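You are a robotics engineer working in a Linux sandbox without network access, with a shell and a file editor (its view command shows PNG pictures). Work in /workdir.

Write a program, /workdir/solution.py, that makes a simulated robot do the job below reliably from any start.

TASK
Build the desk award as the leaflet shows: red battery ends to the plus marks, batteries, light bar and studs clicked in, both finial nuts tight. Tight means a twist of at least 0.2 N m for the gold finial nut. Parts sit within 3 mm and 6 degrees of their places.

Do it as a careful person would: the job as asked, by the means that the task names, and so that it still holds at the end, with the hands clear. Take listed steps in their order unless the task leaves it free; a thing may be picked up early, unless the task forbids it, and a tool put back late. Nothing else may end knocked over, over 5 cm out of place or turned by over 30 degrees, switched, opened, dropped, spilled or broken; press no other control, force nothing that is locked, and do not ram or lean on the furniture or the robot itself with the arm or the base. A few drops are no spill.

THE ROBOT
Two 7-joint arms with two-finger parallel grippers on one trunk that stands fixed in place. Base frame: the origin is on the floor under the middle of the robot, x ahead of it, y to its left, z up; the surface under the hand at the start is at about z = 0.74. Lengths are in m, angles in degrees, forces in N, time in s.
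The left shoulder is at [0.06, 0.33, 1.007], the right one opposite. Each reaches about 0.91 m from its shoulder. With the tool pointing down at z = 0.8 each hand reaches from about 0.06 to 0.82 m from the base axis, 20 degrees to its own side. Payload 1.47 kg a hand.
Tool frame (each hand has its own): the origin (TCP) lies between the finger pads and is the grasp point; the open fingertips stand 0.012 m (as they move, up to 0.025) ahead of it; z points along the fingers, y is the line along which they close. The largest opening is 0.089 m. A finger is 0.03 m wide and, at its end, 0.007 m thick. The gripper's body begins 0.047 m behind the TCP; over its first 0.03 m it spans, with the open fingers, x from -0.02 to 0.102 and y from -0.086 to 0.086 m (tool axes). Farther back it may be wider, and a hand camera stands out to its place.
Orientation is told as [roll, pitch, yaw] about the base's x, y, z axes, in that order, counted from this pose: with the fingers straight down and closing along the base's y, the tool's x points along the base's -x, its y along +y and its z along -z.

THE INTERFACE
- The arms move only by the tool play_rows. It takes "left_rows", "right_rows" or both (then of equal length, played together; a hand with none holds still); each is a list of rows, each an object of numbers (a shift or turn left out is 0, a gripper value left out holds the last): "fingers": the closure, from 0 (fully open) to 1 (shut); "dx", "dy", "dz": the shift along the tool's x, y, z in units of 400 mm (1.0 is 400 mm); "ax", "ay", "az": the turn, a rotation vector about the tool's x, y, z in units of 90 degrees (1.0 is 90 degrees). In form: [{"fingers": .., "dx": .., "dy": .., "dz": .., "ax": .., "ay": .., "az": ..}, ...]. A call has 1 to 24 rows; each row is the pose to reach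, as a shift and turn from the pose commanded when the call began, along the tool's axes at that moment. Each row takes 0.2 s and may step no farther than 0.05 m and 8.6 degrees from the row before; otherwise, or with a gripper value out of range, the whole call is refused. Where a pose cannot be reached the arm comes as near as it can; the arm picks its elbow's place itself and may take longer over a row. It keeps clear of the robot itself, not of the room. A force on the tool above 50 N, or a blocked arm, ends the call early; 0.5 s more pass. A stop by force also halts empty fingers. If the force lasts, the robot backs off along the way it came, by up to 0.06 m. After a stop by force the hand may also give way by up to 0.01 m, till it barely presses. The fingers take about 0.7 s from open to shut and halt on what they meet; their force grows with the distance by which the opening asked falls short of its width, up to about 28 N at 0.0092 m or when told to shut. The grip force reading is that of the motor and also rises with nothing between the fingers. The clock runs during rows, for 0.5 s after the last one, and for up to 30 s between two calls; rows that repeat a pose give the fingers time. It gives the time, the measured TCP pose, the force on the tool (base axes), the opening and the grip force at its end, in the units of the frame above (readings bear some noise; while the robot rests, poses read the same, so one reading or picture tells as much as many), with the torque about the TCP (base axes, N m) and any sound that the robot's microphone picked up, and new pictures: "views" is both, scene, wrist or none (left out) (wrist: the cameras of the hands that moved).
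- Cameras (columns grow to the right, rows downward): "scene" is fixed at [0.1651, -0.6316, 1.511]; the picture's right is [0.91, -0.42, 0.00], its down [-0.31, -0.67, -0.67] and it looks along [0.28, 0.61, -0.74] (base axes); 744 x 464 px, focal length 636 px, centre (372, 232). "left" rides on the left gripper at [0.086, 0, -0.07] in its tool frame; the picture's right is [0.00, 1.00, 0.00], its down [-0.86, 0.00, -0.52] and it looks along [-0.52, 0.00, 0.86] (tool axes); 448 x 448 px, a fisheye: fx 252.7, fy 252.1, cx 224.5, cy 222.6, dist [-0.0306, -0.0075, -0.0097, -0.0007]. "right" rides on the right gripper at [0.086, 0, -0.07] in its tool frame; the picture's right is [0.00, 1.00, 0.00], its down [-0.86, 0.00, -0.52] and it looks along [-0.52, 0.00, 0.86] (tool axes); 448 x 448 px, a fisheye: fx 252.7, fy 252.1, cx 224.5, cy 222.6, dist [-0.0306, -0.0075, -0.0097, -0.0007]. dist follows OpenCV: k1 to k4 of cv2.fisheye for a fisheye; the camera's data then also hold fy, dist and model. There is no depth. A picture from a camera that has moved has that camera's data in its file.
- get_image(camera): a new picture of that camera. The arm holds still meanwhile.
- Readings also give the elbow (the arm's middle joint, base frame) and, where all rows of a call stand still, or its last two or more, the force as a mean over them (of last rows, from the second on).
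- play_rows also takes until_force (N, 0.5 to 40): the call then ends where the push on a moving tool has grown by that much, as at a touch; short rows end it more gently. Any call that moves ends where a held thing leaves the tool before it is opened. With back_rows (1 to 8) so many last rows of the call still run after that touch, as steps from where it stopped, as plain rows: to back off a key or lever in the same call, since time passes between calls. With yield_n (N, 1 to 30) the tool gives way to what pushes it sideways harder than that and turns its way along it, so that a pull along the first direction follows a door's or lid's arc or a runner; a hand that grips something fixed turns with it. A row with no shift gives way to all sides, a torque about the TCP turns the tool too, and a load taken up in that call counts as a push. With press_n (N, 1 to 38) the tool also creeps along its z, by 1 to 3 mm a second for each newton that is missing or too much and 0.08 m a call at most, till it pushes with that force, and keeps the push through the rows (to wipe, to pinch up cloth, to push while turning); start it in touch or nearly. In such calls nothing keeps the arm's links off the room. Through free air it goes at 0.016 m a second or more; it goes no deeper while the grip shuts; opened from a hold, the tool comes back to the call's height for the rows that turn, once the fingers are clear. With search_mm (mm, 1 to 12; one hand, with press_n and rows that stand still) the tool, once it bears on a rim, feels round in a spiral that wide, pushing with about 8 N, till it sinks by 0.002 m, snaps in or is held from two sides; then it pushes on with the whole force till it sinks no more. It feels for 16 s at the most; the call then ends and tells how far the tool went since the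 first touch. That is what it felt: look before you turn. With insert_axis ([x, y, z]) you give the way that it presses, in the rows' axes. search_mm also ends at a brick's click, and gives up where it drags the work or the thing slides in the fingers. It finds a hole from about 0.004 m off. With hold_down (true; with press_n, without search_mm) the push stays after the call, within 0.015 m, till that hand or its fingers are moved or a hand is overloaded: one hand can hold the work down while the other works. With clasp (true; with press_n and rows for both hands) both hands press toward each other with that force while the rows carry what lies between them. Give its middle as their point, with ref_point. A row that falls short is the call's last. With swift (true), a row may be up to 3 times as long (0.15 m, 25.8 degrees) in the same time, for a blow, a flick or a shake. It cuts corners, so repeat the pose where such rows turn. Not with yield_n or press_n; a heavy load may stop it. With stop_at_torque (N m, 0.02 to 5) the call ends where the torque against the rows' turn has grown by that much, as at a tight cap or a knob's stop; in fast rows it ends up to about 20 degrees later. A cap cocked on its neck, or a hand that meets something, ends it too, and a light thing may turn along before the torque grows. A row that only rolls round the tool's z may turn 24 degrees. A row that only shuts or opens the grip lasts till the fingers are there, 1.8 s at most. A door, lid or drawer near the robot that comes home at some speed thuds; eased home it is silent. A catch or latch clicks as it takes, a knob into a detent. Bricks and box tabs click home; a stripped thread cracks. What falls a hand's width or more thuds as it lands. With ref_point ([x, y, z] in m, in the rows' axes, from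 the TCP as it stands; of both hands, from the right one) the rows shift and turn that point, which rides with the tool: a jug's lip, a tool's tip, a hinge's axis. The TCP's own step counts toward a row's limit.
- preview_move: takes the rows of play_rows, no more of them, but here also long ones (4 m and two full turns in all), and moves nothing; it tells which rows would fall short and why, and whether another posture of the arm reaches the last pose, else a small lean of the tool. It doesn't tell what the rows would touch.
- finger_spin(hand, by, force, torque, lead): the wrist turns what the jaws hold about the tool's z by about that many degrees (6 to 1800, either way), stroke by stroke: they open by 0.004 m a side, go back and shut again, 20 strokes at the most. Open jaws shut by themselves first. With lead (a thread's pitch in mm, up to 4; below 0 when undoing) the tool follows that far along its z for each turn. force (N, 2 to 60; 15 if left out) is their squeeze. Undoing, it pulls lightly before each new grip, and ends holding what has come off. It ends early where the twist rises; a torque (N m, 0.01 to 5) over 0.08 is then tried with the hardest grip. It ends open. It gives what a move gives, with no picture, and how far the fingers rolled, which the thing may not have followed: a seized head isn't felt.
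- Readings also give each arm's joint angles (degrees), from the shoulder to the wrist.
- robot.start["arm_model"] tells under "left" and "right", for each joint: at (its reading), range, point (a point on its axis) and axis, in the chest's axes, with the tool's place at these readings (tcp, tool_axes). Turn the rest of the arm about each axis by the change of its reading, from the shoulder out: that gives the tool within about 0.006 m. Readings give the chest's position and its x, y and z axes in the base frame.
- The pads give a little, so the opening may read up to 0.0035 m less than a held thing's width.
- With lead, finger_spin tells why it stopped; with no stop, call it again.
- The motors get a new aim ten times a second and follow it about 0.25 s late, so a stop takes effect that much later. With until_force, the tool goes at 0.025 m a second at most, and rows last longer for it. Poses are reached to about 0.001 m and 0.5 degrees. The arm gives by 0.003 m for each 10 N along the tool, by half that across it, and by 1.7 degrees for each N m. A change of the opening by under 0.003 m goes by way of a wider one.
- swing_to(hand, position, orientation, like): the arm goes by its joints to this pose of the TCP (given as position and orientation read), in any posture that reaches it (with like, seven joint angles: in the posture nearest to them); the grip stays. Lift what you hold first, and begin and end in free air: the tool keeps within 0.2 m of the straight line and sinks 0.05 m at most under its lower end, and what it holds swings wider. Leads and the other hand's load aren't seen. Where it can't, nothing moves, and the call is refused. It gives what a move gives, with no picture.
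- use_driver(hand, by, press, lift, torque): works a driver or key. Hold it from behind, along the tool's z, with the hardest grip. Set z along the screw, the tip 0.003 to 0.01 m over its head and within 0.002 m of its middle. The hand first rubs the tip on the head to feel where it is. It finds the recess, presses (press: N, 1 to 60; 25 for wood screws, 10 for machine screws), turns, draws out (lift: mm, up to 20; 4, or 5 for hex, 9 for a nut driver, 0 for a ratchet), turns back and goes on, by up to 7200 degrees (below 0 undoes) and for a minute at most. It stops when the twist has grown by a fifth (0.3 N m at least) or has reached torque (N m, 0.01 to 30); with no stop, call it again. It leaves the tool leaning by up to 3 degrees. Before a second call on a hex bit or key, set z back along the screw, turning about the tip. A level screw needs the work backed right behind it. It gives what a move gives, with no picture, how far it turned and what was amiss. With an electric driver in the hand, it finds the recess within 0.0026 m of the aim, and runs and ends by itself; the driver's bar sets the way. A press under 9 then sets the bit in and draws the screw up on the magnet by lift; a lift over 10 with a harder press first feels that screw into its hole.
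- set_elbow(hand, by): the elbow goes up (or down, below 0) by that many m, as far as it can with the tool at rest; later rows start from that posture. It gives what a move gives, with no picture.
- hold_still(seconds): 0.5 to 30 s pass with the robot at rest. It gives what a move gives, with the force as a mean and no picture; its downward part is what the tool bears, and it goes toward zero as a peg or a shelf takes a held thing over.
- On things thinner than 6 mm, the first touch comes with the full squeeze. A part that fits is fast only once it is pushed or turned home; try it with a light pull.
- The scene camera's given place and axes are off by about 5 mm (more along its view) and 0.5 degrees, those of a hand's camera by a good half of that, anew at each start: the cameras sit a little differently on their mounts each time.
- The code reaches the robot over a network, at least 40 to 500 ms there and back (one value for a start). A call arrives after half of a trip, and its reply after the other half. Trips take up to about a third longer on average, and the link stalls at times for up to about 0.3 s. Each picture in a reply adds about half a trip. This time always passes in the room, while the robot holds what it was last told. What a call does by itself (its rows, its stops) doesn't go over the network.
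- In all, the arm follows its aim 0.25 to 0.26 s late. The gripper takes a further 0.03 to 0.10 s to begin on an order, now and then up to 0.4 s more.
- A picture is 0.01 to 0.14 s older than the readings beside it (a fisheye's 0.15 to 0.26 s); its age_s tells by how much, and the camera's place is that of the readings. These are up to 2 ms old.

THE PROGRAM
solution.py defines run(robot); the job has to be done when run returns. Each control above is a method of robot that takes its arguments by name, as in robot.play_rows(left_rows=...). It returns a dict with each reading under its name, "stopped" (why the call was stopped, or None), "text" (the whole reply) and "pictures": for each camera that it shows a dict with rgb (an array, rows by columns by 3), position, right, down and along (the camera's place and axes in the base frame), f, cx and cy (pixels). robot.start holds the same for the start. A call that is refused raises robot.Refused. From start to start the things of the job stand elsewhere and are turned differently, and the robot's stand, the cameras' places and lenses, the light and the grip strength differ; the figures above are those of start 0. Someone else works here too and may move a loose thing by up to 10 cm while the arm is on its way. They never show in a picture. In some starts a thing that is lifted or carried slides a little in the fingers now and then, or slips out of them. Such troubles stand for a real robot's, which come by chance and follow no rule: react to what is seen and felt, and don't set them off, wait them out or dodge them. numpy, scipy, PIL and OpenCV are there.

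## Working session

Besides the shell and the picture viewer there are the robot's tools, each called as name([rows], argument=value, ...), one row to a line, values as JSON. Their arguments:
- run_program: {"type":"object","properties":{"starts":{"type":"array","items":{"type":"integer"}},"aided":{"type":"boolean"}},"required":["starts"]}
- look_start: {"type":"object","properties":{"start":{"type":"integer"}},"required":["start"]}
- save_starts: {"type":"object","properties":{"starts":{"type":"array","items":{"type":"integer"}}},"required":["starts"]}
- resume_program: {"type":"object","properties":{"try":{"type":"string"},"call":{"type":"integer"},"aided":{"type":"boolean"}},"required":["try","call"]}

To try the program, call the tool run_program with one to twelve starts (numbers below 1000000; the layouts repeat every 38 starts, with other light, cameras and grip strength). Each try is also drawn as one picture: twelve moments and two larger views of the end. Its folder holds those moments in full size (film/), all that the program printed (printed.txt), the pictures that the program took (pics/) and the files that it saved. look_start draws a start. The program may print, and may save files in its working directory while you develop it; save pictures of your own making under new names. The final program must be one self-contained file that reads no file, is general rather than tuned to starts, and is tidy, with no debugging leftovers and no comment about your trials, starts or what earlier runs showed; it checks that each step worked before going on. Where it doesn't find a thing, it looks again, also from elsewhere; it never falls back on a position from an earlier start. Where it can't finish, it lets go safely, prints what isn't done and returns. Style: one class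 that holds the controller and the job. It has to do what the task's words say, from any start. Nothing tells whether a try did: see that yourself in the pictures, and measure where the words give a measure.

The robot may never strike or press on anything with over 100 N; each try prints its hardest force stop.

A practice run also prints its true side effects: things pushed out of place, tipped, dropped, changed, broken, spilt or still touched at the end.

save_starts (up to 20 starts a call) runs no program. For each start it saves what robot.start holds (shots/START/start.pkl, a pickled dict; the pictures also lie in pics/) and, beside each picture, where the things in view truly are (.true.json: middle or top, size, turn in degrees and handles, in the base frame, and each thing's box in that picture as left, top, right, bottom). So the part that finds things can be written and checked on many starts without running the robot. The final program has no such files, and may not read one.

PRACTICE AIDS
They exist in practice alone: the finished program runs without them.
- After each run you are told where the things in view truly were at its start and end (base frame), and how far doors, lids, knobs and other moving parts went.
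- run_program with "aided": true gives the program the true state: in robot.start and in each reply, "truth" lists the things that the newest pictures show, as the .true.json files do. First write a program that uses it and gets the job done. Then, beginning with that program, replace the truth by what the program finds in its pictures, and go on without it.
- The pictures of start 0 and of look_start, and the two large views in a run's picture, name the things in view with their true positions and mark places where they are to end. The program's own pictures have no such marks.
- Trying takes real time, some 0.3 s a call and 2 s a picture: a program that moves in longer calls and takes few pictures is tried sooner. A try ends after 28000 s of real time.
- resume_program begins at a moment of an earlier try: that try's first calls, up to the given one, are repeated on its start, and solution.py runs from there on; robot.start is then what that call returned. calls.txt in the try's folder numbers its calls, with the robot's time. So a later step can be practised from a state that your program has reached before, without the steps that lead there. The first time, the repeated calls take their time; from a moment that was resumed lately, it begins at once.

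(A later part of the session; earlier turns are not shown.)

```bash
cd /workdir; wc -l src/*; cat src/a_geom.py src/a_pict.py src/b_motion.py
```

```text
   393 src/a_geom.py
   179 src/a_pict.py
   141 src/b_motion.py
   308 src/c_plan.py
    79 src/d_look.py
    74 src/e_see.py
   217 src/f_find.py
   163 src/g_hold.py
   161 src/h_fit.py
    96 src/i_job.py
     4 src/z_run.py
  1815 total
"""Builds the desk award with both arms, guided by the two hand cameras.

Lengths are in mm and angles in degrees; a pose is a 4 x 4 matrix in the robot's base frame.
"""

import functools
import itertools
import math
from types import SimpleNamespace

import cv2
import numpy as np
from scipy.spatial import ConvexHull
from scipy.spatial.transform import Rotation

X, Y, Z = np.eye(3)


# ---------------------------------------------------------------- poses

def frame(position=(0, 0, 0), turn=(0, 0, 0)):
    pose = np.eye(4)
    pose[:3, :3] = cv2.Rodrigues(np.radians(np.array(turn, float)))[0]
    pose[:3, 3] = position
    return pose


def turn_of(pose):
    return Rotation.from_matrix(pose[:3, :3]).as_rotvec(degrees=True)


def inverse(pose):
    back = np.eye(4)
    back[:3, :3] = pose[:3, :3].T
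    back[:3, 3] = -pose[:3, 3] @ pose[:3, :3]
    return back


def carry(pose, points):
    """The points, given in the frame of one pose or of a stack of poses, in the outer frame."""
    points = np.asarray(points, float)
    shift = pose[..., None, :3, 3] if points.ndim > 1 else pose[..., :3, 3]
    return points @ np.swapaxes(pose[..., :3, :3], -1, -2) + shift


def moved(pose, shift):
    pose = pose.copy()
    pose[..., :3, 3] += shift
    return pose


def length(vectors):
    return np.sqrt(np.sum(np.square(vectors), axis=-1))


def unit(vectors):
    return vectors / (length(vectors)[..., None] + 1e-12)


def wrap(angle):
    return (angle + 180) % 360 - 180


def bearing(vector):
    return np.degrees(np.arctan2(vector[..., 1], vector[..., 0]))


def slant(vectors):
    """The angle between unit vectors and straight up."""
    return np.degrees(np.arccos(np.clip(vectors[..., 2], -1, 1)))


def turn_between(start, end):
    """The shortest turn that takes one unit vector to another."""
    return unit(np.cross(start, end) + 1e-9 * X) * np.degrees(np.arccos(np.clip(start @ end, -1, 1)))


def tool_pose(position, heading, lean=(0, 0, 0)):
    """A tool that points down with its camera toward the heading, and is then leaned."""
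    return frame(position, lean) @ frame(turn=heading * Z) @ frame(turn=180 * X)


def heading_and_lean(tool):
    lean = turn_between(Z, -tool[:3, 2])
    return float(bearing(frame(turn=-lean)[:3, :3] @ tool[:3, 0])), lean


# ---------------------------------------------------------------- shapes

GREEN, RED, BLUE, GOLD, MAPLE, WALNUT, WHITE, DARK, STEEL = range(9)


def convex(corners, colour=-1):
    corners = np.array(corners, float)
    hull = ConvexHull(corners)
    normals = hull.equations[:, :3]
    edges = [(*corners[np.delete(hull.simplices[i], k)], normals[i], normals[j])
             for i, beside in enumerate(hull.neighbors) for k, j in enumerate(beside)
             if j > i and normals[i] @ normals[j] < 0.9999]
    rim = np.vstack([corners] + [np.linspace(a, b, int(length(b - a) / 20) + 2)[1:-1] for a, b, *_ in edges])
    return SimpleNamespace(colour=colour, planes=np.unique(hull.equations.round(5), axis=0), edges=edges,
                           corners=corners, rim=rim, triangles=corners[hull.simplices], normals=normals)


def prism(outline, span, colour=-1, axis=2):
    return convex([np.insert(np.array(point, float), axis, end) for point in outline for end in span], colour)


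def box(xs, ys, zs, colour=-1):
    return prism([(x, y) for x in xs for y in ys], zs, colour)


def slab(xs, ys, zs, colour):
    """A box with all its edges bevelled by 1 mm."""
    return convex([corner + (1 - face) * (-1) ** np.array(ends) for face in (X, Y, Z) for ends in np.ndindex(2, 2, 2)
                   for corner in [np.array([span[end] for span, end in zip((xs, ys, zs), ends)])]], colour)


def circle(radius, centre=(0, 0), sides=24):
    angles = np.radians(np.arange(sides) * 360 / sides)
    return np.stack([np.cos(angles), np.sin(angles)], 1) * radius + centre


def star(outer, inner, centre, span, colour, axis):
    tips, notches = circle(outer, sides=10)[:, ::-1], circle(inner, sides=10)[:, ::-1]
    return [prism(np.array([tips[k], notches[k - 1], notches[k + 1], -0.3 * notches[k]]) + centre, span, colour, axis)
            for k in range(0, 10, 2)]


def around(centre, size):
    return centre - size / 2, centre + size / 2


def material(solid, points):
    """The colour of the stuff at each point, or -1 for air."""
    found = np.full(points.shape[:-1], -1)
    for block in solid.blocks + solid.hollows:
        found[(points @ block.planes[:, :3].T + block.planes[:, 3]).max(-1) < 0] = block.colour
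    return found


def shape(blocks, hollows=(), step=3.0):
    """A union of convex blocks less convex hollows, with points sampled on its faces and its edges."""
    solid = SimpleNamespace(blocks=list(blocks), hollows=list(hollows))
    faces, edges = [], []
    for block in solid.blocks + solid.hollows:
        sign = 1 if block.colour >= 0 else -1
        for (a, b, c), normal in zip(block.triangles, block.normals):
            count = math.ceil(length(np.cross(b - a, c - a)) / step ** 2)
            u, v = (np.outer([0.754878, 0.569840], np.arange(count) + len(faces)) + 0.5) % 1
            u, v = np.where(u + v > 1, [1 - u, 1 - v], [u, v])
            faces += [[a + i * (b - a) + j * (c - a), sign * normal] for i, j in zip(u, v)]
        for a, b, one, other in block.edges:
            count = max(3 if length(b - a) > 3.5 else 1, round(length(b - a) / step))
            edges += [[a + (b - a) * (k + 0.5) / count, unit(b - a), sign * one, sign * other] for k in range(count)]
    skin, normals = np.array(faces).transpose(1, 0, 2)
    colours = material(solid, skin - 0.05 * normals)
    bare = (colours >= 0) & (material(solid, skin + 0.05 * normals) < 0)
    solid.skin, solid.normals, solid.colours = skin[bare], normals[bare], colours[bare]
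    solid.outer = np.flatnonzero(material(SimpleNamespace(blocks=solid.blocks, hollows=[]), solid.skin + 0.05 * solid.normals) < 0)
    solid.area = len(solid.outer) * step ** 2 / 2

    points, tangents, one, other = np.array(edges).transpose(1, 0, 2)
    ring = circle(1, sides=24)[1::2]
    ring = ring[:, :1] * one[:, None] + ring[:, 1:] * np.cross(tangents, one)[:, None]
    stuff = material(solid, points[:, None] + 0.3 * ring)
    air = (stuff < 0).sum(1)
    rounded = np.sum(one * other, 1) > 0.8
    two_coloured = stuff.max(1) != np.where(stuff < 0, 99, stuff).min(1)
    real = (air > 0) & (air < 12) & ((air != 6) | two_coloured | rounded)
    real[np.setdiff1d(np.arange(len(points)), np.unique(points.round(1), axis=0, return_index=True)[1])] = False
    solid.edge, solid.tangent, solid.rounded = points[real], tangents[real], rounded[real]
    solid.sides = np.stack([one, other], 1)[real]
    solid.outward = unit(np.sum(ring * (stuff < 0)[..., None], 1))[real]
    solid.cloud = np.vstack([solid.skin[::2], solid.edge])
    corners = np.vstack([block.corners for block in solid.blocks])
    solid.corners = corners[ConvexHull(corners).vertices]
    solid.bounds = np.stack([corners.min(0), corners.max(0)])
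    return solid


# ---------------------------------------------------------------- the kit

def half_turns(*axes):
    return [frame()] + [frame(turn=180 * axis) for axis in axes]


def steps_about(axis, count):
    return [frame(turn=axis * 360 * k / count) for k in range(count)]


def shifts(*distances):
    return [frame(sign * distance * X) for distance in distances for sign in (-1, 1)]


def pinch(axis, width, spots, bites, fitting=True):
    """Grips across an axis of a part: the pads cover one of the spots, their tips a bite past it."""
    return SimpleNamespace(axis=np.array(axis, float), width=width, spots=spots, bites=bites, fitting=fitting)


def marks(normal, spots, aside, contrast, weight):
    """Spots on the face with this normal that are darker, by at least the contrast, than the places aside from them."""
    return SimpleNamespace(normal=normal, points=np.array(spots) + np.outer([0, *aside], X)[:, None], contrast=contrast, weight=weight)


def kit():
    """The parts, each about its middle with x along its length, z up and its front toward -y."""
    along = lambda z, *xs: [(x, 0, z) for x in xs]
    level = lambda angle: (math.cos(math.radians(angle)), math.sin(math.radians(angle)), 0)
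    part = lambda solid, alike, pinches, **more: SimpleNamespace(
        **{'solid': solid, 'alike': alike, 'pinches': pinches, 'tilts': 31, 'centred': False, 'rolls': (0,), 'clicks': 0,
           'slack': 1.8, 'spins': 0, 'guises': [frame()], 'tumbles': (), 'flips': [], 'marks': [],
           'rights_itself': 0, 'in_grooves': False, **more})
    return {
        'battery': part(
            shape([prism(circle(7), (-25, 13), GREEN, 0), prism(circle(7), (13, 24.2), RED, 0)], step=2.5),
            steps_about(X, 60), [pinch(Y, 14, along(0, 0), (4, 2.5)), pinch(Y, 14, along(0, -14, 14), (4, 2), False),
                                 pinch(X, 50, [(0, 0, 0), (0, 2.5, 0)], (4, 1.5), False)],
            tilts=9, centred=True, clicks=12, spins=X),
        'cover': part(
            shape([box((-108, 108), (-28, 28), (-6.5, 5.5), MAPLE)]
                  + [box((-99, 99), around(y, 4), (-11.5, -6), MAPLE) for y in (-21, 21)]
                  + [prism(circle(2, (x, 0), 12), (5, 11.5), STEEL) for x in (-50, 0, 50)], step=6),
            half_turns(Z), [pinch(Y, 56, along(0, 0, -25, 25), (4, 2)), pinch(Y, 56, along(0, -55, 55), (4,), False),
                            pinch(Z, 17, along(-3, -25, 25, -75, 75), (-2,), False)],
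            guises=half_turns(X) + shifts(3, 6, 10, 15)),
        'stud': part(
            shape([prism(circle(11.8), (-5.5, 5.7), BLUE)] + star(10.3, 5.1, (0, 0), (4, 6.6), GOLD, 2),
                  [prism(circle(2.5, sides=12), (-5.5, 2))], step=2),
            steps_about(Z, 5), [pinch(level(angle), 24, along(0, 0), (3.8, 2, -0.7)) for angle in range(0, 36, 9)],
            clicks=10, spins=Z, rights_itself=35,
            guises=[flip @ turn for flip in half_turns(X) for turn in steps_about(Z, 20)[:4]]),
        'light bar': part(
            shape([box((-54, 54), (-7.5, 7.5), (-8, 8), WHITE)]
                  + [box(around(x, 4.5), around(0, 4.5), (7, 8), GOLD) for x in range(-42, 43, 14)], step=4),
            half_turns(Z), [pinch(Y, 15, along(4, 18, 15, 21), (2.5, 1.5)), pinch(Y, 15, along(2, 0, -38, 38), (6, 2, -0.5), False),
                            pinch(Z, 16, along(0, -38, 38), (4, 1, -2), False)]
            + [pinch(unit(Z + side * Y), 21, along(0, -20, 20), (2.5, 1.2), False) for side in (-1, 1)],
            tilts=1, centred=True, rolls=(-6, 6), clicks=22, slack=3.5,
            guises=[frame()] + shifts(14) + [frame(-3 * Z, roll * X) for roll in (-30, 30, 45)],
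            flips=steps_about(X, 4), marks=[marks(Z, along(8, *range(-42, 43, 14)), (-6, 6), 0.08, 1)]),
        'pillar': part(
            shape([box((-13, 13), (-13, 13), (-60, 60), MAPLE)],
                  [box((7, 13), (-3.6, 3.6), (-60, 60)), prism(circle(3.7, sides=12), (-60, 60))], step=4),
            half_turns(X), [pinch(axis, 26, [(0, 0, 40)], (14, 22, 8)) for axis in (Y, X)]
            + [pinch(axis, 26, [(0, 0, -40), (0, 0, 0)], (8,), False) for axis in (Y, X)],
            guises=steps_about(Z, 12)),
        'blue panel': part(
            shape([slab((-67.5, 67.5), (-2, 4), (-35, 35), BLUE),
                   prism([(-38, -17), (-38, 21), (-6, 2)], (-3.8, -1), GOLD, 1)]
                  + [box(around(x, 10), (-3.8, -1), (-16.7, 21), GOLD) for x in (10, 29)], step=5),
            [frame()], [pinch(Y, 8, along(25, 0, -20, 20), (12, 6)), pinch(Z, 70, along(0, -45, 45), (2.8, 1.5), False)],
            in_grooves=True, guises=[frame(Y) @ flip @ frame(-Y) for flip in half_turns(X, Y, Z)] + shifts(3, 6, 10)),
        'rail': part(
            shape([box((-60.4, 60.4), (-8, 8), (-6.5, 6.5), WALNUT), slab((-67.5, 67.5), (-3, 3), (-6.5, 6.5), WALNUT)], step=4),
            half_turns(Z), [pinch(Y, 16, along(0, 0, -20, 20), (4, 1)), pinch(Y, 16, along(0, -44, 44), (4,), False),
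                            pinch(Z, 13, along(0, -44, 44), (5,), False)],
            in_grooves=True, guises=steps_about(X, 4)[:2] + shifts(3, 7, 11), flips=half_turns(X)),
        'name panel': part(
            shape([slab((-67.5, 67.5), (-3, 3), (-10.5, 10.5), GOLD)], step=4),
            half_turns(Z), [pinch(Y, 6, along(4, 0, -20, 20), (9, 3)), pinch(Y, 6, along(0, -48, 48), (7,), False),
                            pinch(Z, 21, along(0, -48, 48, -36, 36), (2, 0.8), False)],
            in_grooves=True, flips=half_turns(X),
            guises=[frame(turn=roll * X) for roll in (0, -30, -15, 15, 30)] + shifts(2, 4, 7, 10, 14),
            marks=[marks(y * Y, [(3.5 * y, 3 * y, z) for z in (-2, 0, 2, 4)], [-7 * y], 0.05, 0.35) for y in (-1, 1)]),
        'beam': part(
            shape([box((-98, 98), (-15, 15), (-7, 7), WALNUT)],
                  [box((-10.6, 10.6), (-5.7, 5.7), (-3, 7))] + [prism(circle(3.7, (x, 0), 12), (-7, 7)) for x in (-75, 75)], step=4),
            half_turns(Z), [pinch(Y, 30, along(0, 0, -20, 20), (4.5, 2)), pinch(Y, 30, along(0, -60, 60), (4.5,), False),
                            pinch(Z, 14, along(0, -60, 60), (8,), False)],
            guises=half_turns(X) + shifts(3, 6, 10, 15)),
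        'crest': part(
            shape(star(27, 12.5, (0, 4.5), (-5, 5), GOLD, 1)
                  + [box((-9.5, 9.5), (-5, 5), (-31.5, -19), GOLD), box((-5, 5), (-5, 5), (-20, 0), GOLD)], step=2.5),
            half_turns(Z), [pinch(Y, 10, along(8, 0), (8, 2)), pinch(Y, 10, along(11, -15, 15) + along(-24, 0), (6, 2), False),
                            pinch(X, 18, along(-28, 0), (3.5,), False), pinch(Z, 62, along(0, 0), (3.5,), False)]),
        'nut': part(
            shape([convex([(*point, z) for radius, z in ((13.5, -14), (13.5, 2), (2, 14.2))
                           for point in circle(radius, sides=12)], GOLD)],
                  [prism(circle(3.5, sides=12), (-14, -2))], step=2),
            steps_about(Z, 36), [pinch(Y, 26.5, along(-6, 0), (5, 1.5))], tilts=1, centred=True, slack=7.7, spins=Z,
            rights_itself=30, tumbles=(0, 22, 90, 133)),
    }


def award_base():
    """The base and its two rods, about the middle of its top face."""
    return shape(
        [box((-60, 60), (-115, 115), (-30, 0), WALNUT), box(around(-8.6, 12.6), (-85, 85), (-18, -16.5), WHITE)]
        + [prism(circle(ROD_RADIUS, (31, y), 12), (-6, 137), STEEL) for y in (-75, 75)],
        [box(around(-26, 48), (-100, 100), (-16.5, 0)), box(around(31, 16.5), (-55, 55), (-6, 0))]
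        + [box(around(31, 28), around(y, 28), (-5, 0)) for y in (-75, 75)], step=6)


def tray():
    """What is fixed to the mat round the base: pegs, stands and corner stops."""
    blocks = [box(around(x + side, 5), around(y, 8), (-30, -22), MAPLE)
< truncated lines 311-451 >
... np.maximum(lines @ middle, 0) ** 2 < np.sum(np.diff(thing.solid.bounds, axis=0) ** 2) / 4
        close = np.flatnonzero(close & ~behind)
        if len(close):
            starts, end = carry(inverse(thing.pose), points[close]), carry(inverse(thing.pose), eye)
            hollows = [passage(hollow) for hollow in thing.solid.hollows]
            for enter, leave in map(passage, thing.solid.blocks):
                air = sum((np.minimum(leave, until) - np.maximum(enter, since)).clip(0) for since, until in hollows)
                behind[close] |= leave - enter - air > 0.002
    return behind


@functools.lru_cache(128)
def hand_solid(opening):
    """The parts of a hand that its own camera can see."""
    blocks = [box(*(corners * (1, side, 1)).T, DARK) for corners in hand_boxes(opening)[:7] for side in (1, -1)]
    return SimpleNamespace(blocks=blocks, hollows=[], bounds=np.array([(-40, -95, -150), (40, 95, 25)]))


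def own_hand(view):
    return SimpleNamespace(pose=view.tool, solid=hand_solid(round(view.opening)))


def visible_edges(view, thing, others):
    """The numbers of the points on the edges of a thing that a picture should show."""
    solid, eye = thing.solid, view.pose[:3, 3]
    facing = np.einsum('nkj,nj->nk', solid.sides, carry(inverse(thing.pose), eye) - solid.edge) > 0
    points = carry(thing.pose, solid.edge + 0.4 * solid.outward)
    shown = np.flatnonzero((~solid.rounded | (facing[:, 0] != facing[:, 1])) & in_picture(view, project(view, points)))
    return shown[~hidden([own_hand(view), thing, *others], points[shown], eye)]


def edge_matches(view, thing, shown, reach):
    """For each edge point: where it is, how it moves across its edge in the picture, the miss there and its weight."""
    points = carry(thing.pose, thing.solid.edge[shown])
    pixels = project(view, points)
    slopes = np.stack([project(view, points + 0.1 * axis) - pixels for axis in (X, Y, Z)], -1) / 0.1
    along = unit(np.einsum('nij,nj->ni', slopes, thing.solid.tangent[shown] @ thing.pose[:3, :3].T))
    across = along[:, ::-1] * (-1, 1)
    offsets = np.arange(-reach - 1, reach + 1.1, 0.5)
    strip = pixels[:, None] + offsets[:, None] * across[:, None]
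    profile = sum(sample(view.smooth, strip + side * along[:, None]) for side in (-0.8, 0.8)) / 2
    strength, offsets = length(profile[:, 2:] - profile[:, :-2]), offsets[2:-2]
    peaks = strength[:, 1:-1] * (strength[:, 1:-1] >= np.maximum(strength[:, :-2], strength[:, 2:]))
    merit = np.sqrt(peaks) * np.exp(-(offsets / reach) ** 2)
    best, rows = merit.argmax(1), np.arange(len(points))
    before, top, after = (strength[rows, best + k] for k in range(3))
    miss = offsets[best] + 0.5 * np.clip(0.5 * (before - after) / (before - 2 * top + after - 1e-6), -1, 1)
    weight = np.clip((peaks[rows, best] - 3) / 12, 0, 1)
    return points, np.einsum('ni,nij->nj', across, slopes), miss, weight


def robust_step(rows, miss, weight, scale, stiffness, pull):
    """Least squares that heeds outliers little, drawn by a prior of this stiffness toward the pull."""
    step = np.zeros(rows.shape[1])
    for spread in (3, 2, 1.5, 1, 1):
        trust = weight / (1 + ((miss - rows @ step) / (scale * spread)) ** 2) ** 2 / scale ** 2
        step = np.linalg.solve((rows.T * trust) @ rows + stiffness, (rows.T * trust) @ miss + stiffness @ pull)
    return step


FAR = 9999
FIRM = (0.7, 0.7, 0.5, 0.5, 0.5, 1)

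# A pixel has a colour where all of its forms in (log red/green, log blue/green, brightness, 1) are positive.
HUES = {GREEN: [(-17.6, -5.9, -0.9, -3.2), (-2.1, -7.3, 0.5, 1.3)],
        RED: [(13.6, 8.4, 0.2, -2.3)],
        BLUE: [(4.1, 22.1, -0.3, -3.8)],
        GOLD: [(7.0, -8.1, 0.9, 0.3), (-17.8, -12.0, -1.1, -1.4)],
        MAPLE: [(-9.7, -26.5, 0.3, -1.9), (9.0, 12.9, -0.2, 3.4), (6.6, -3.0, 1.1, 0.7)],
        WALNUT: [(33.8, 27.1, -1.1, -1.5), (-12.4, -7.3, -0.5, 3.1), (12.4, -6.3, 1.6, 1.9)],
        WHITE: [(11.0, -8.5, 7.9, -0.5), (-15.9, 6.5, 4.3, -3.0)]}


def tints(smooth):
    red, green, blue = np.log(smooth + 12).transpose(2, 0, 1)
    return np.stack([red - green, blue - green, (red + green + blue) / 3 - 5], -1)


def mat_tint(views):
    """The commonest tan in the pictures of one camera, which tells that camera's colour cast."""
    pixels = np.vstack([tints(view.smooth[20:260:4, 40:410:4]).reshape(-1, 3) for view in views])
    pixels, tint = pixels[np.abs(pixels[:, 2] - 0.05) < 0.3, :2], np.array([0.11, -0.15])
    for radius in (0.1, 0.08, 0.06, 0.05, 0.05):
        tint = np.median(pixels[length(pixels - tint) < radius], axis=0)
    return tint


def covered(view, thing):
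    """The pixels (as flat numbers) on which a thing lies or nearly, and roughly how far off it is there."""
    depth = np.full(view.rgb.shape[:2], FAR, np.uint16)
    rims = [carry(thing.pose, block.rim) for block in thing.solid.blocks]
    for distance, k in sorted(((length(rim - view.pose[:3, 3]).mean(), k) for k, rim in enumerate(rims)), reverse=True):
        pixels = project(view, rims[k]).round().astype(np.int32)
        if in_picture(view, pixels).any():
            cv2.fillConvexPoly(depth, cv2.convexHull(pixels), int(distance))
    depth = cv2.erode(depth, np.ones((5, 5), np.uint8)).ravel()
    return np.flatnonzero(depth < FAR).astype(np.int32), depth[depth < FAR]


def colour_odds(view, cast):
    """For each colour and pixel, from -100 (it is something else) to 100; 0 in glare and where nothing is seen."""
    tint = tints(view.smooth) - np.float32([*cast, 0])
    odds = np.zeros((STEEL + 1, *tint.shape[:2]), np.int8)
    seen = np.ascontiguousarray(in_picture(view, np.indices(tint.shape[:2]).T))
    seen.ravel()[covered(view, own_hand(view))[0]] = False
    lowest = np.clip(10 * (tint[..., 2] - 0.55), -1, 0)
    for colour, forms in HUES.items():
        values = functools.reduce(np.minimum, [tint @ np.float32(form[:3]) + form[3] for form in forms])
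        odds[colour] = 100 * seen * np.clip(values, lowest, 1)
    maybe_shaded_white = (length(tint[..., :2] - (-0.11, 0.11)) < 0.115) & (tint[..., 2] > -0.6)
    odds[WHITE, maybe_shaded_white & (odds[WHITE] < 0)] = 0
    return odds.reshape(len(odds), -1)


def backing(solid, poses, clues, count):
    """For each picture and pose: the pixels for the solid there less those against, all that tell, and all that it fills."""
    some = solid.outer[np.linspace(0, len(solid.outer) - 1, min(count, len(solid.outer))).astype(int)]
    poses, colours = poses.astype(np.float32), solid.colours[some]
    points = carry(poses, solid.skin[some]).astype(np.float32)
    normals = solid.normals[some].astype(np.float32) @ poses[:, :3, :3].transpose(0, 2, 1)
    telling = (colours != STEEL) & ((colours != WHITE) | (normals[..., 2] > 0.5))
    tally = np.zeros((3, len(clues), len(poses)))
    for k, (view, odds, depth) in enumerate(clues):
        near = np.flatnonzero(length(project(view, poses[:, :3, 3]) - view.centre) < 262)
        toward = view.pose[:3, 3].astype(np.float32) - points[near]
        distance = np.sqrt(np.einsum('pni,pni->pn', toward, toward))
        size = np.einsum('pni,pni->pn', normals[near], toward).clip(0) / (distance * distance * distance)
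        size *= telling[near] * np.float32(solid.area * view.focal[0] ** 2 / len(some))
        pixels = (project(view, points[near]) + 0.5).astype(np.int32).clip(0, len(view.rgb) - 1)
        pixels = pixels[..., 1] * len(view.rgb) + pixels[..., 0]
        votes = odds[colours, pixels]
        votes[(votes < 0) & (distance > depth[pixels])] = 0
        votes = votes * size / 100
        tally[:, k, near] = votes.sum(1), np.abs(votes).sum(1), size.sum(1)
    return tally

class AwardBuilder:
    """Finds the parts, plans the grips and builds the award; a setback is raised as RuntimeError."""

    def __init__(self, robot):
        self.robot = robot
        self.state = robot.start
        self.kit = kit()
        self.base = SimpleNamespace(name='base', solid=award_base(), pose=None)
        self.tray, self.leaflet = tray(), leaflet()
        self.loose, self.placed, self.spots = [], [], []
        self.held = dict.fromkeys(HANDS)
        self.mount = {hand: np.zeros(6) for hand in HANDS}
        self.cast = dict.fromkeys(HANDS)
        self.random = np.random.default_rng(0)
        self.grips = {name: self.list_grips(kind) for name, kind in self.kit.items()}
        self.heard = ''
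        self.failed = {hand: [] for hand in HANDS}
        self.intent = None

    # ------------------------------------------------------------ moving

    def call(self, control, **arguments):
        reply = getattr(self.robot, control)(**arguments)
        if 'left_position' in reply:
            self.state = reply
        self.heard += ' %s' % reply.get('heard', '')
        return reply

    def tool(self, hand):
        pose = frame(1000 * np.array(self.state[hand + '_position']))
        turn = Rotation.from_euler('xyz', self.state[hand + '_orientation'], degrees=True)
        pose[:3, :3] = turn.as_matrix() * (-1, 1, -1)
        return pose

    def opening(self, hand):
        return float(np.clip(1000 * self.state[hand + '_grip_width'], 0, WIDEST))

    def play(self, hand, poses, opening=None, stride=45, **options):
        """Takes the tool through the poses along straight lines and returns the last reply."""
        poses, views = list(poses), options.pop('views', None)
        while poses:
            here = last = self.tool(hand)
            rows = []
            while poses and len(rows) < 24:
                shift, turn = poses[0][:3, 3] - last[:3, 3], turn_of(inverse(last) @ poses[0])
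                count = math.ceil(max(length(shift) / stride, length(turn) / 8, 1) - 1e-6)
                last = poses.pop(0) if count == 1 else moved(last @ frame(turn=turn / count), shift / count)
                step = inverse(here) @ last
                values = [*step[:3, 3] / 400, *turn_of(step) / 90]
                rows.append(dict(zip(('dx', 'dy', 'dz', 'ax', 'ay', 'az'), map(float, values))))
                if opening is not None:
                    rows[-1]['fingers'] = float(np.clip(1 - opening / WIDEST, 0, 1))
            if views and not poses:
                options['views'] = views
            reply = self.call('play_rows', **{hand + '_rows': rows}, **options)
            headway = inverse(here) @ self.tool(hand)
            if reply['stopped'] or poses and length(headway[:3, 3]) + length(turn_of(headway)) < 1:
                break
        return reply

    def go(self, hand, poses, opening=None, **options):
        """Plays a move through free air and makes sure that it has arrived."""
        reply = self.play(hand, poses, opening, **options)
        if reply['stopped']:
            raise RuntimeError(reply['stopped'])
        miss = inverse(self.tool(hand)) @ poses[-1]
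        if length(miss[:3, 3]) > 15 or length(turn_of(miss)) > 5:
            self.failed[hand].append(poses[-1])
            raise RuntimeError('the %s arm falls short' % hand)
        return reply

    def settle(self, hand, target, within=0.35):
        for _ in range(4):
            miss = inverse(self.tool(hand)) @ target
            if np.abs(miss[:3, 3]).max() < within and np.abs(turn_of(miss)).max() < within:
                break
            self.go(hand, [target] * 3, stride=15)

    def twist(self, hand):
        """The heading of the camera, counted from straight away from the shoulder, as the wrist is wound."""
        tool = self.tool(hand)
        joint = SIDE[hand] * self.state[hand + '_joint angles'][6]
        return joint + wrap(heading_and_lean(tool)[0] - bearing(tool[:3, 3] - SHOULDER[hand]) - joint)

    def arc(self, hand, target):
        """Poses from here to the target that go round the shoulder and never wind the wrist past its stop."""
        ends = []
        for pose in (self.tool(hand), target):
            heading, lean = heading_and_lean(pose)
            out = pose[:3, 3] - SHOULDER[hand]
            ends.append(np.array([length(out[:2]), bearing(out), out[2], wrap(heading - bearing(out)), *lean]))
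        ends[0][3] = self.twist(hand)
        change = ends[1] - ends[0]
        distance = math.hypot(change[0], math.radians(change[1]) * max(ends[0][0], ends[1][0]))
        count = math.ceil(max(distance / 40, (abs(change[1] + change[3]) + length(change[4:])) / 7.5, 1))
        return [tool_pose(SHOULDER[hand] + carry(frame(turn=around_z * Z), (radius, 0, z)), around_z + twist, lean)
                for radius, around_z, z, twist, *lean in np.linspace(*ends, count + 1)]

    def outline(self, hand, opening=None):
        """Points on the hand and on what it holds, in the tool's frame."""
        now, load = round(self.opening(hand)), self.held[hand]
        then = now if opening is None else round(opening)
        points = hand_points(max(now, then), min(now, then))
        return np.vstack([points, carry(load.grip, load.solid.cloud)]) if load else points

    def travel(self, hand, target, opening=None, **options):
        """Goes to the target over whatever stands in the way, rising and sinking upright at the ends."""
        relief, points, way = self.relief()[-1:], self.outline(hand, opening), self.arc(hand, target)
        needed = np.array([pose[2, 3] - min(0, leeway(relief, carry(pose, points))[0]) for pose in way])
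        apart = np.abs(np.subtract.outer(range(len(way)), range(len(way))))
        heights = (needed - 22 * np.maximum(apart - (len(way) > 3), 0)).max(1)
        over = [moved(pose, (height - pose[2, 3]) * Z) for pose, height in zip(way, heights)]
        if abs(self.state[hand + '_joint angles'][2]) > 22:
            self.go(hand, [over[0]] * 2)
            self.call('set_elbow', hand=hand, by=0.3)
        elif heights[0] > way[0][2, 3] + 1:
            over.insert(0, over[0])
        if heights[-1] > target[2, 3] + 1:
            drop = heights[-1] - target[2, 3]
            over += [moved(target, rest * Z) for rest in np.linspace(drop, 0, math.ceil(drop / 25) + 1)]
        return self.go(hand, over[1:] + [target] * 3, opening, **options)

    def park(self, hand):
        rest = tool_pose(REST[hand], 0)
        if length(self.tool(hand)[:3, 3] - rest[:3, 3]) > 40:
            self.travel(hand, rest)

    def unwind(self, hand):
        """Brings an arm whose shoulder has wound up back to its usual posture, high over the bench."""
        if np.abs(self.state[hand + '_joint angles'])[[0, 2]].max() > 110:
            self.play(hand, [moved(self.tool(hand), (REST[hand][2] + 30 - self.tool(hand)[2, 3]) * Z)])
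            if self.tool(hand)[2, 3] > REST[hand][2] - 20:
                self.call('swing_to', hand=hand, position=(REST[hand] / 1000).tolist(), orientation=[0, 0, 180],
                          like=[-30, -35, 0, 137, 0, 77, -30])

    def use(self, hand):
        """Gets an arm ready for work and the other one out of its way."""
        self.park(OTHER[hand])
        self.unwind(hand)
```

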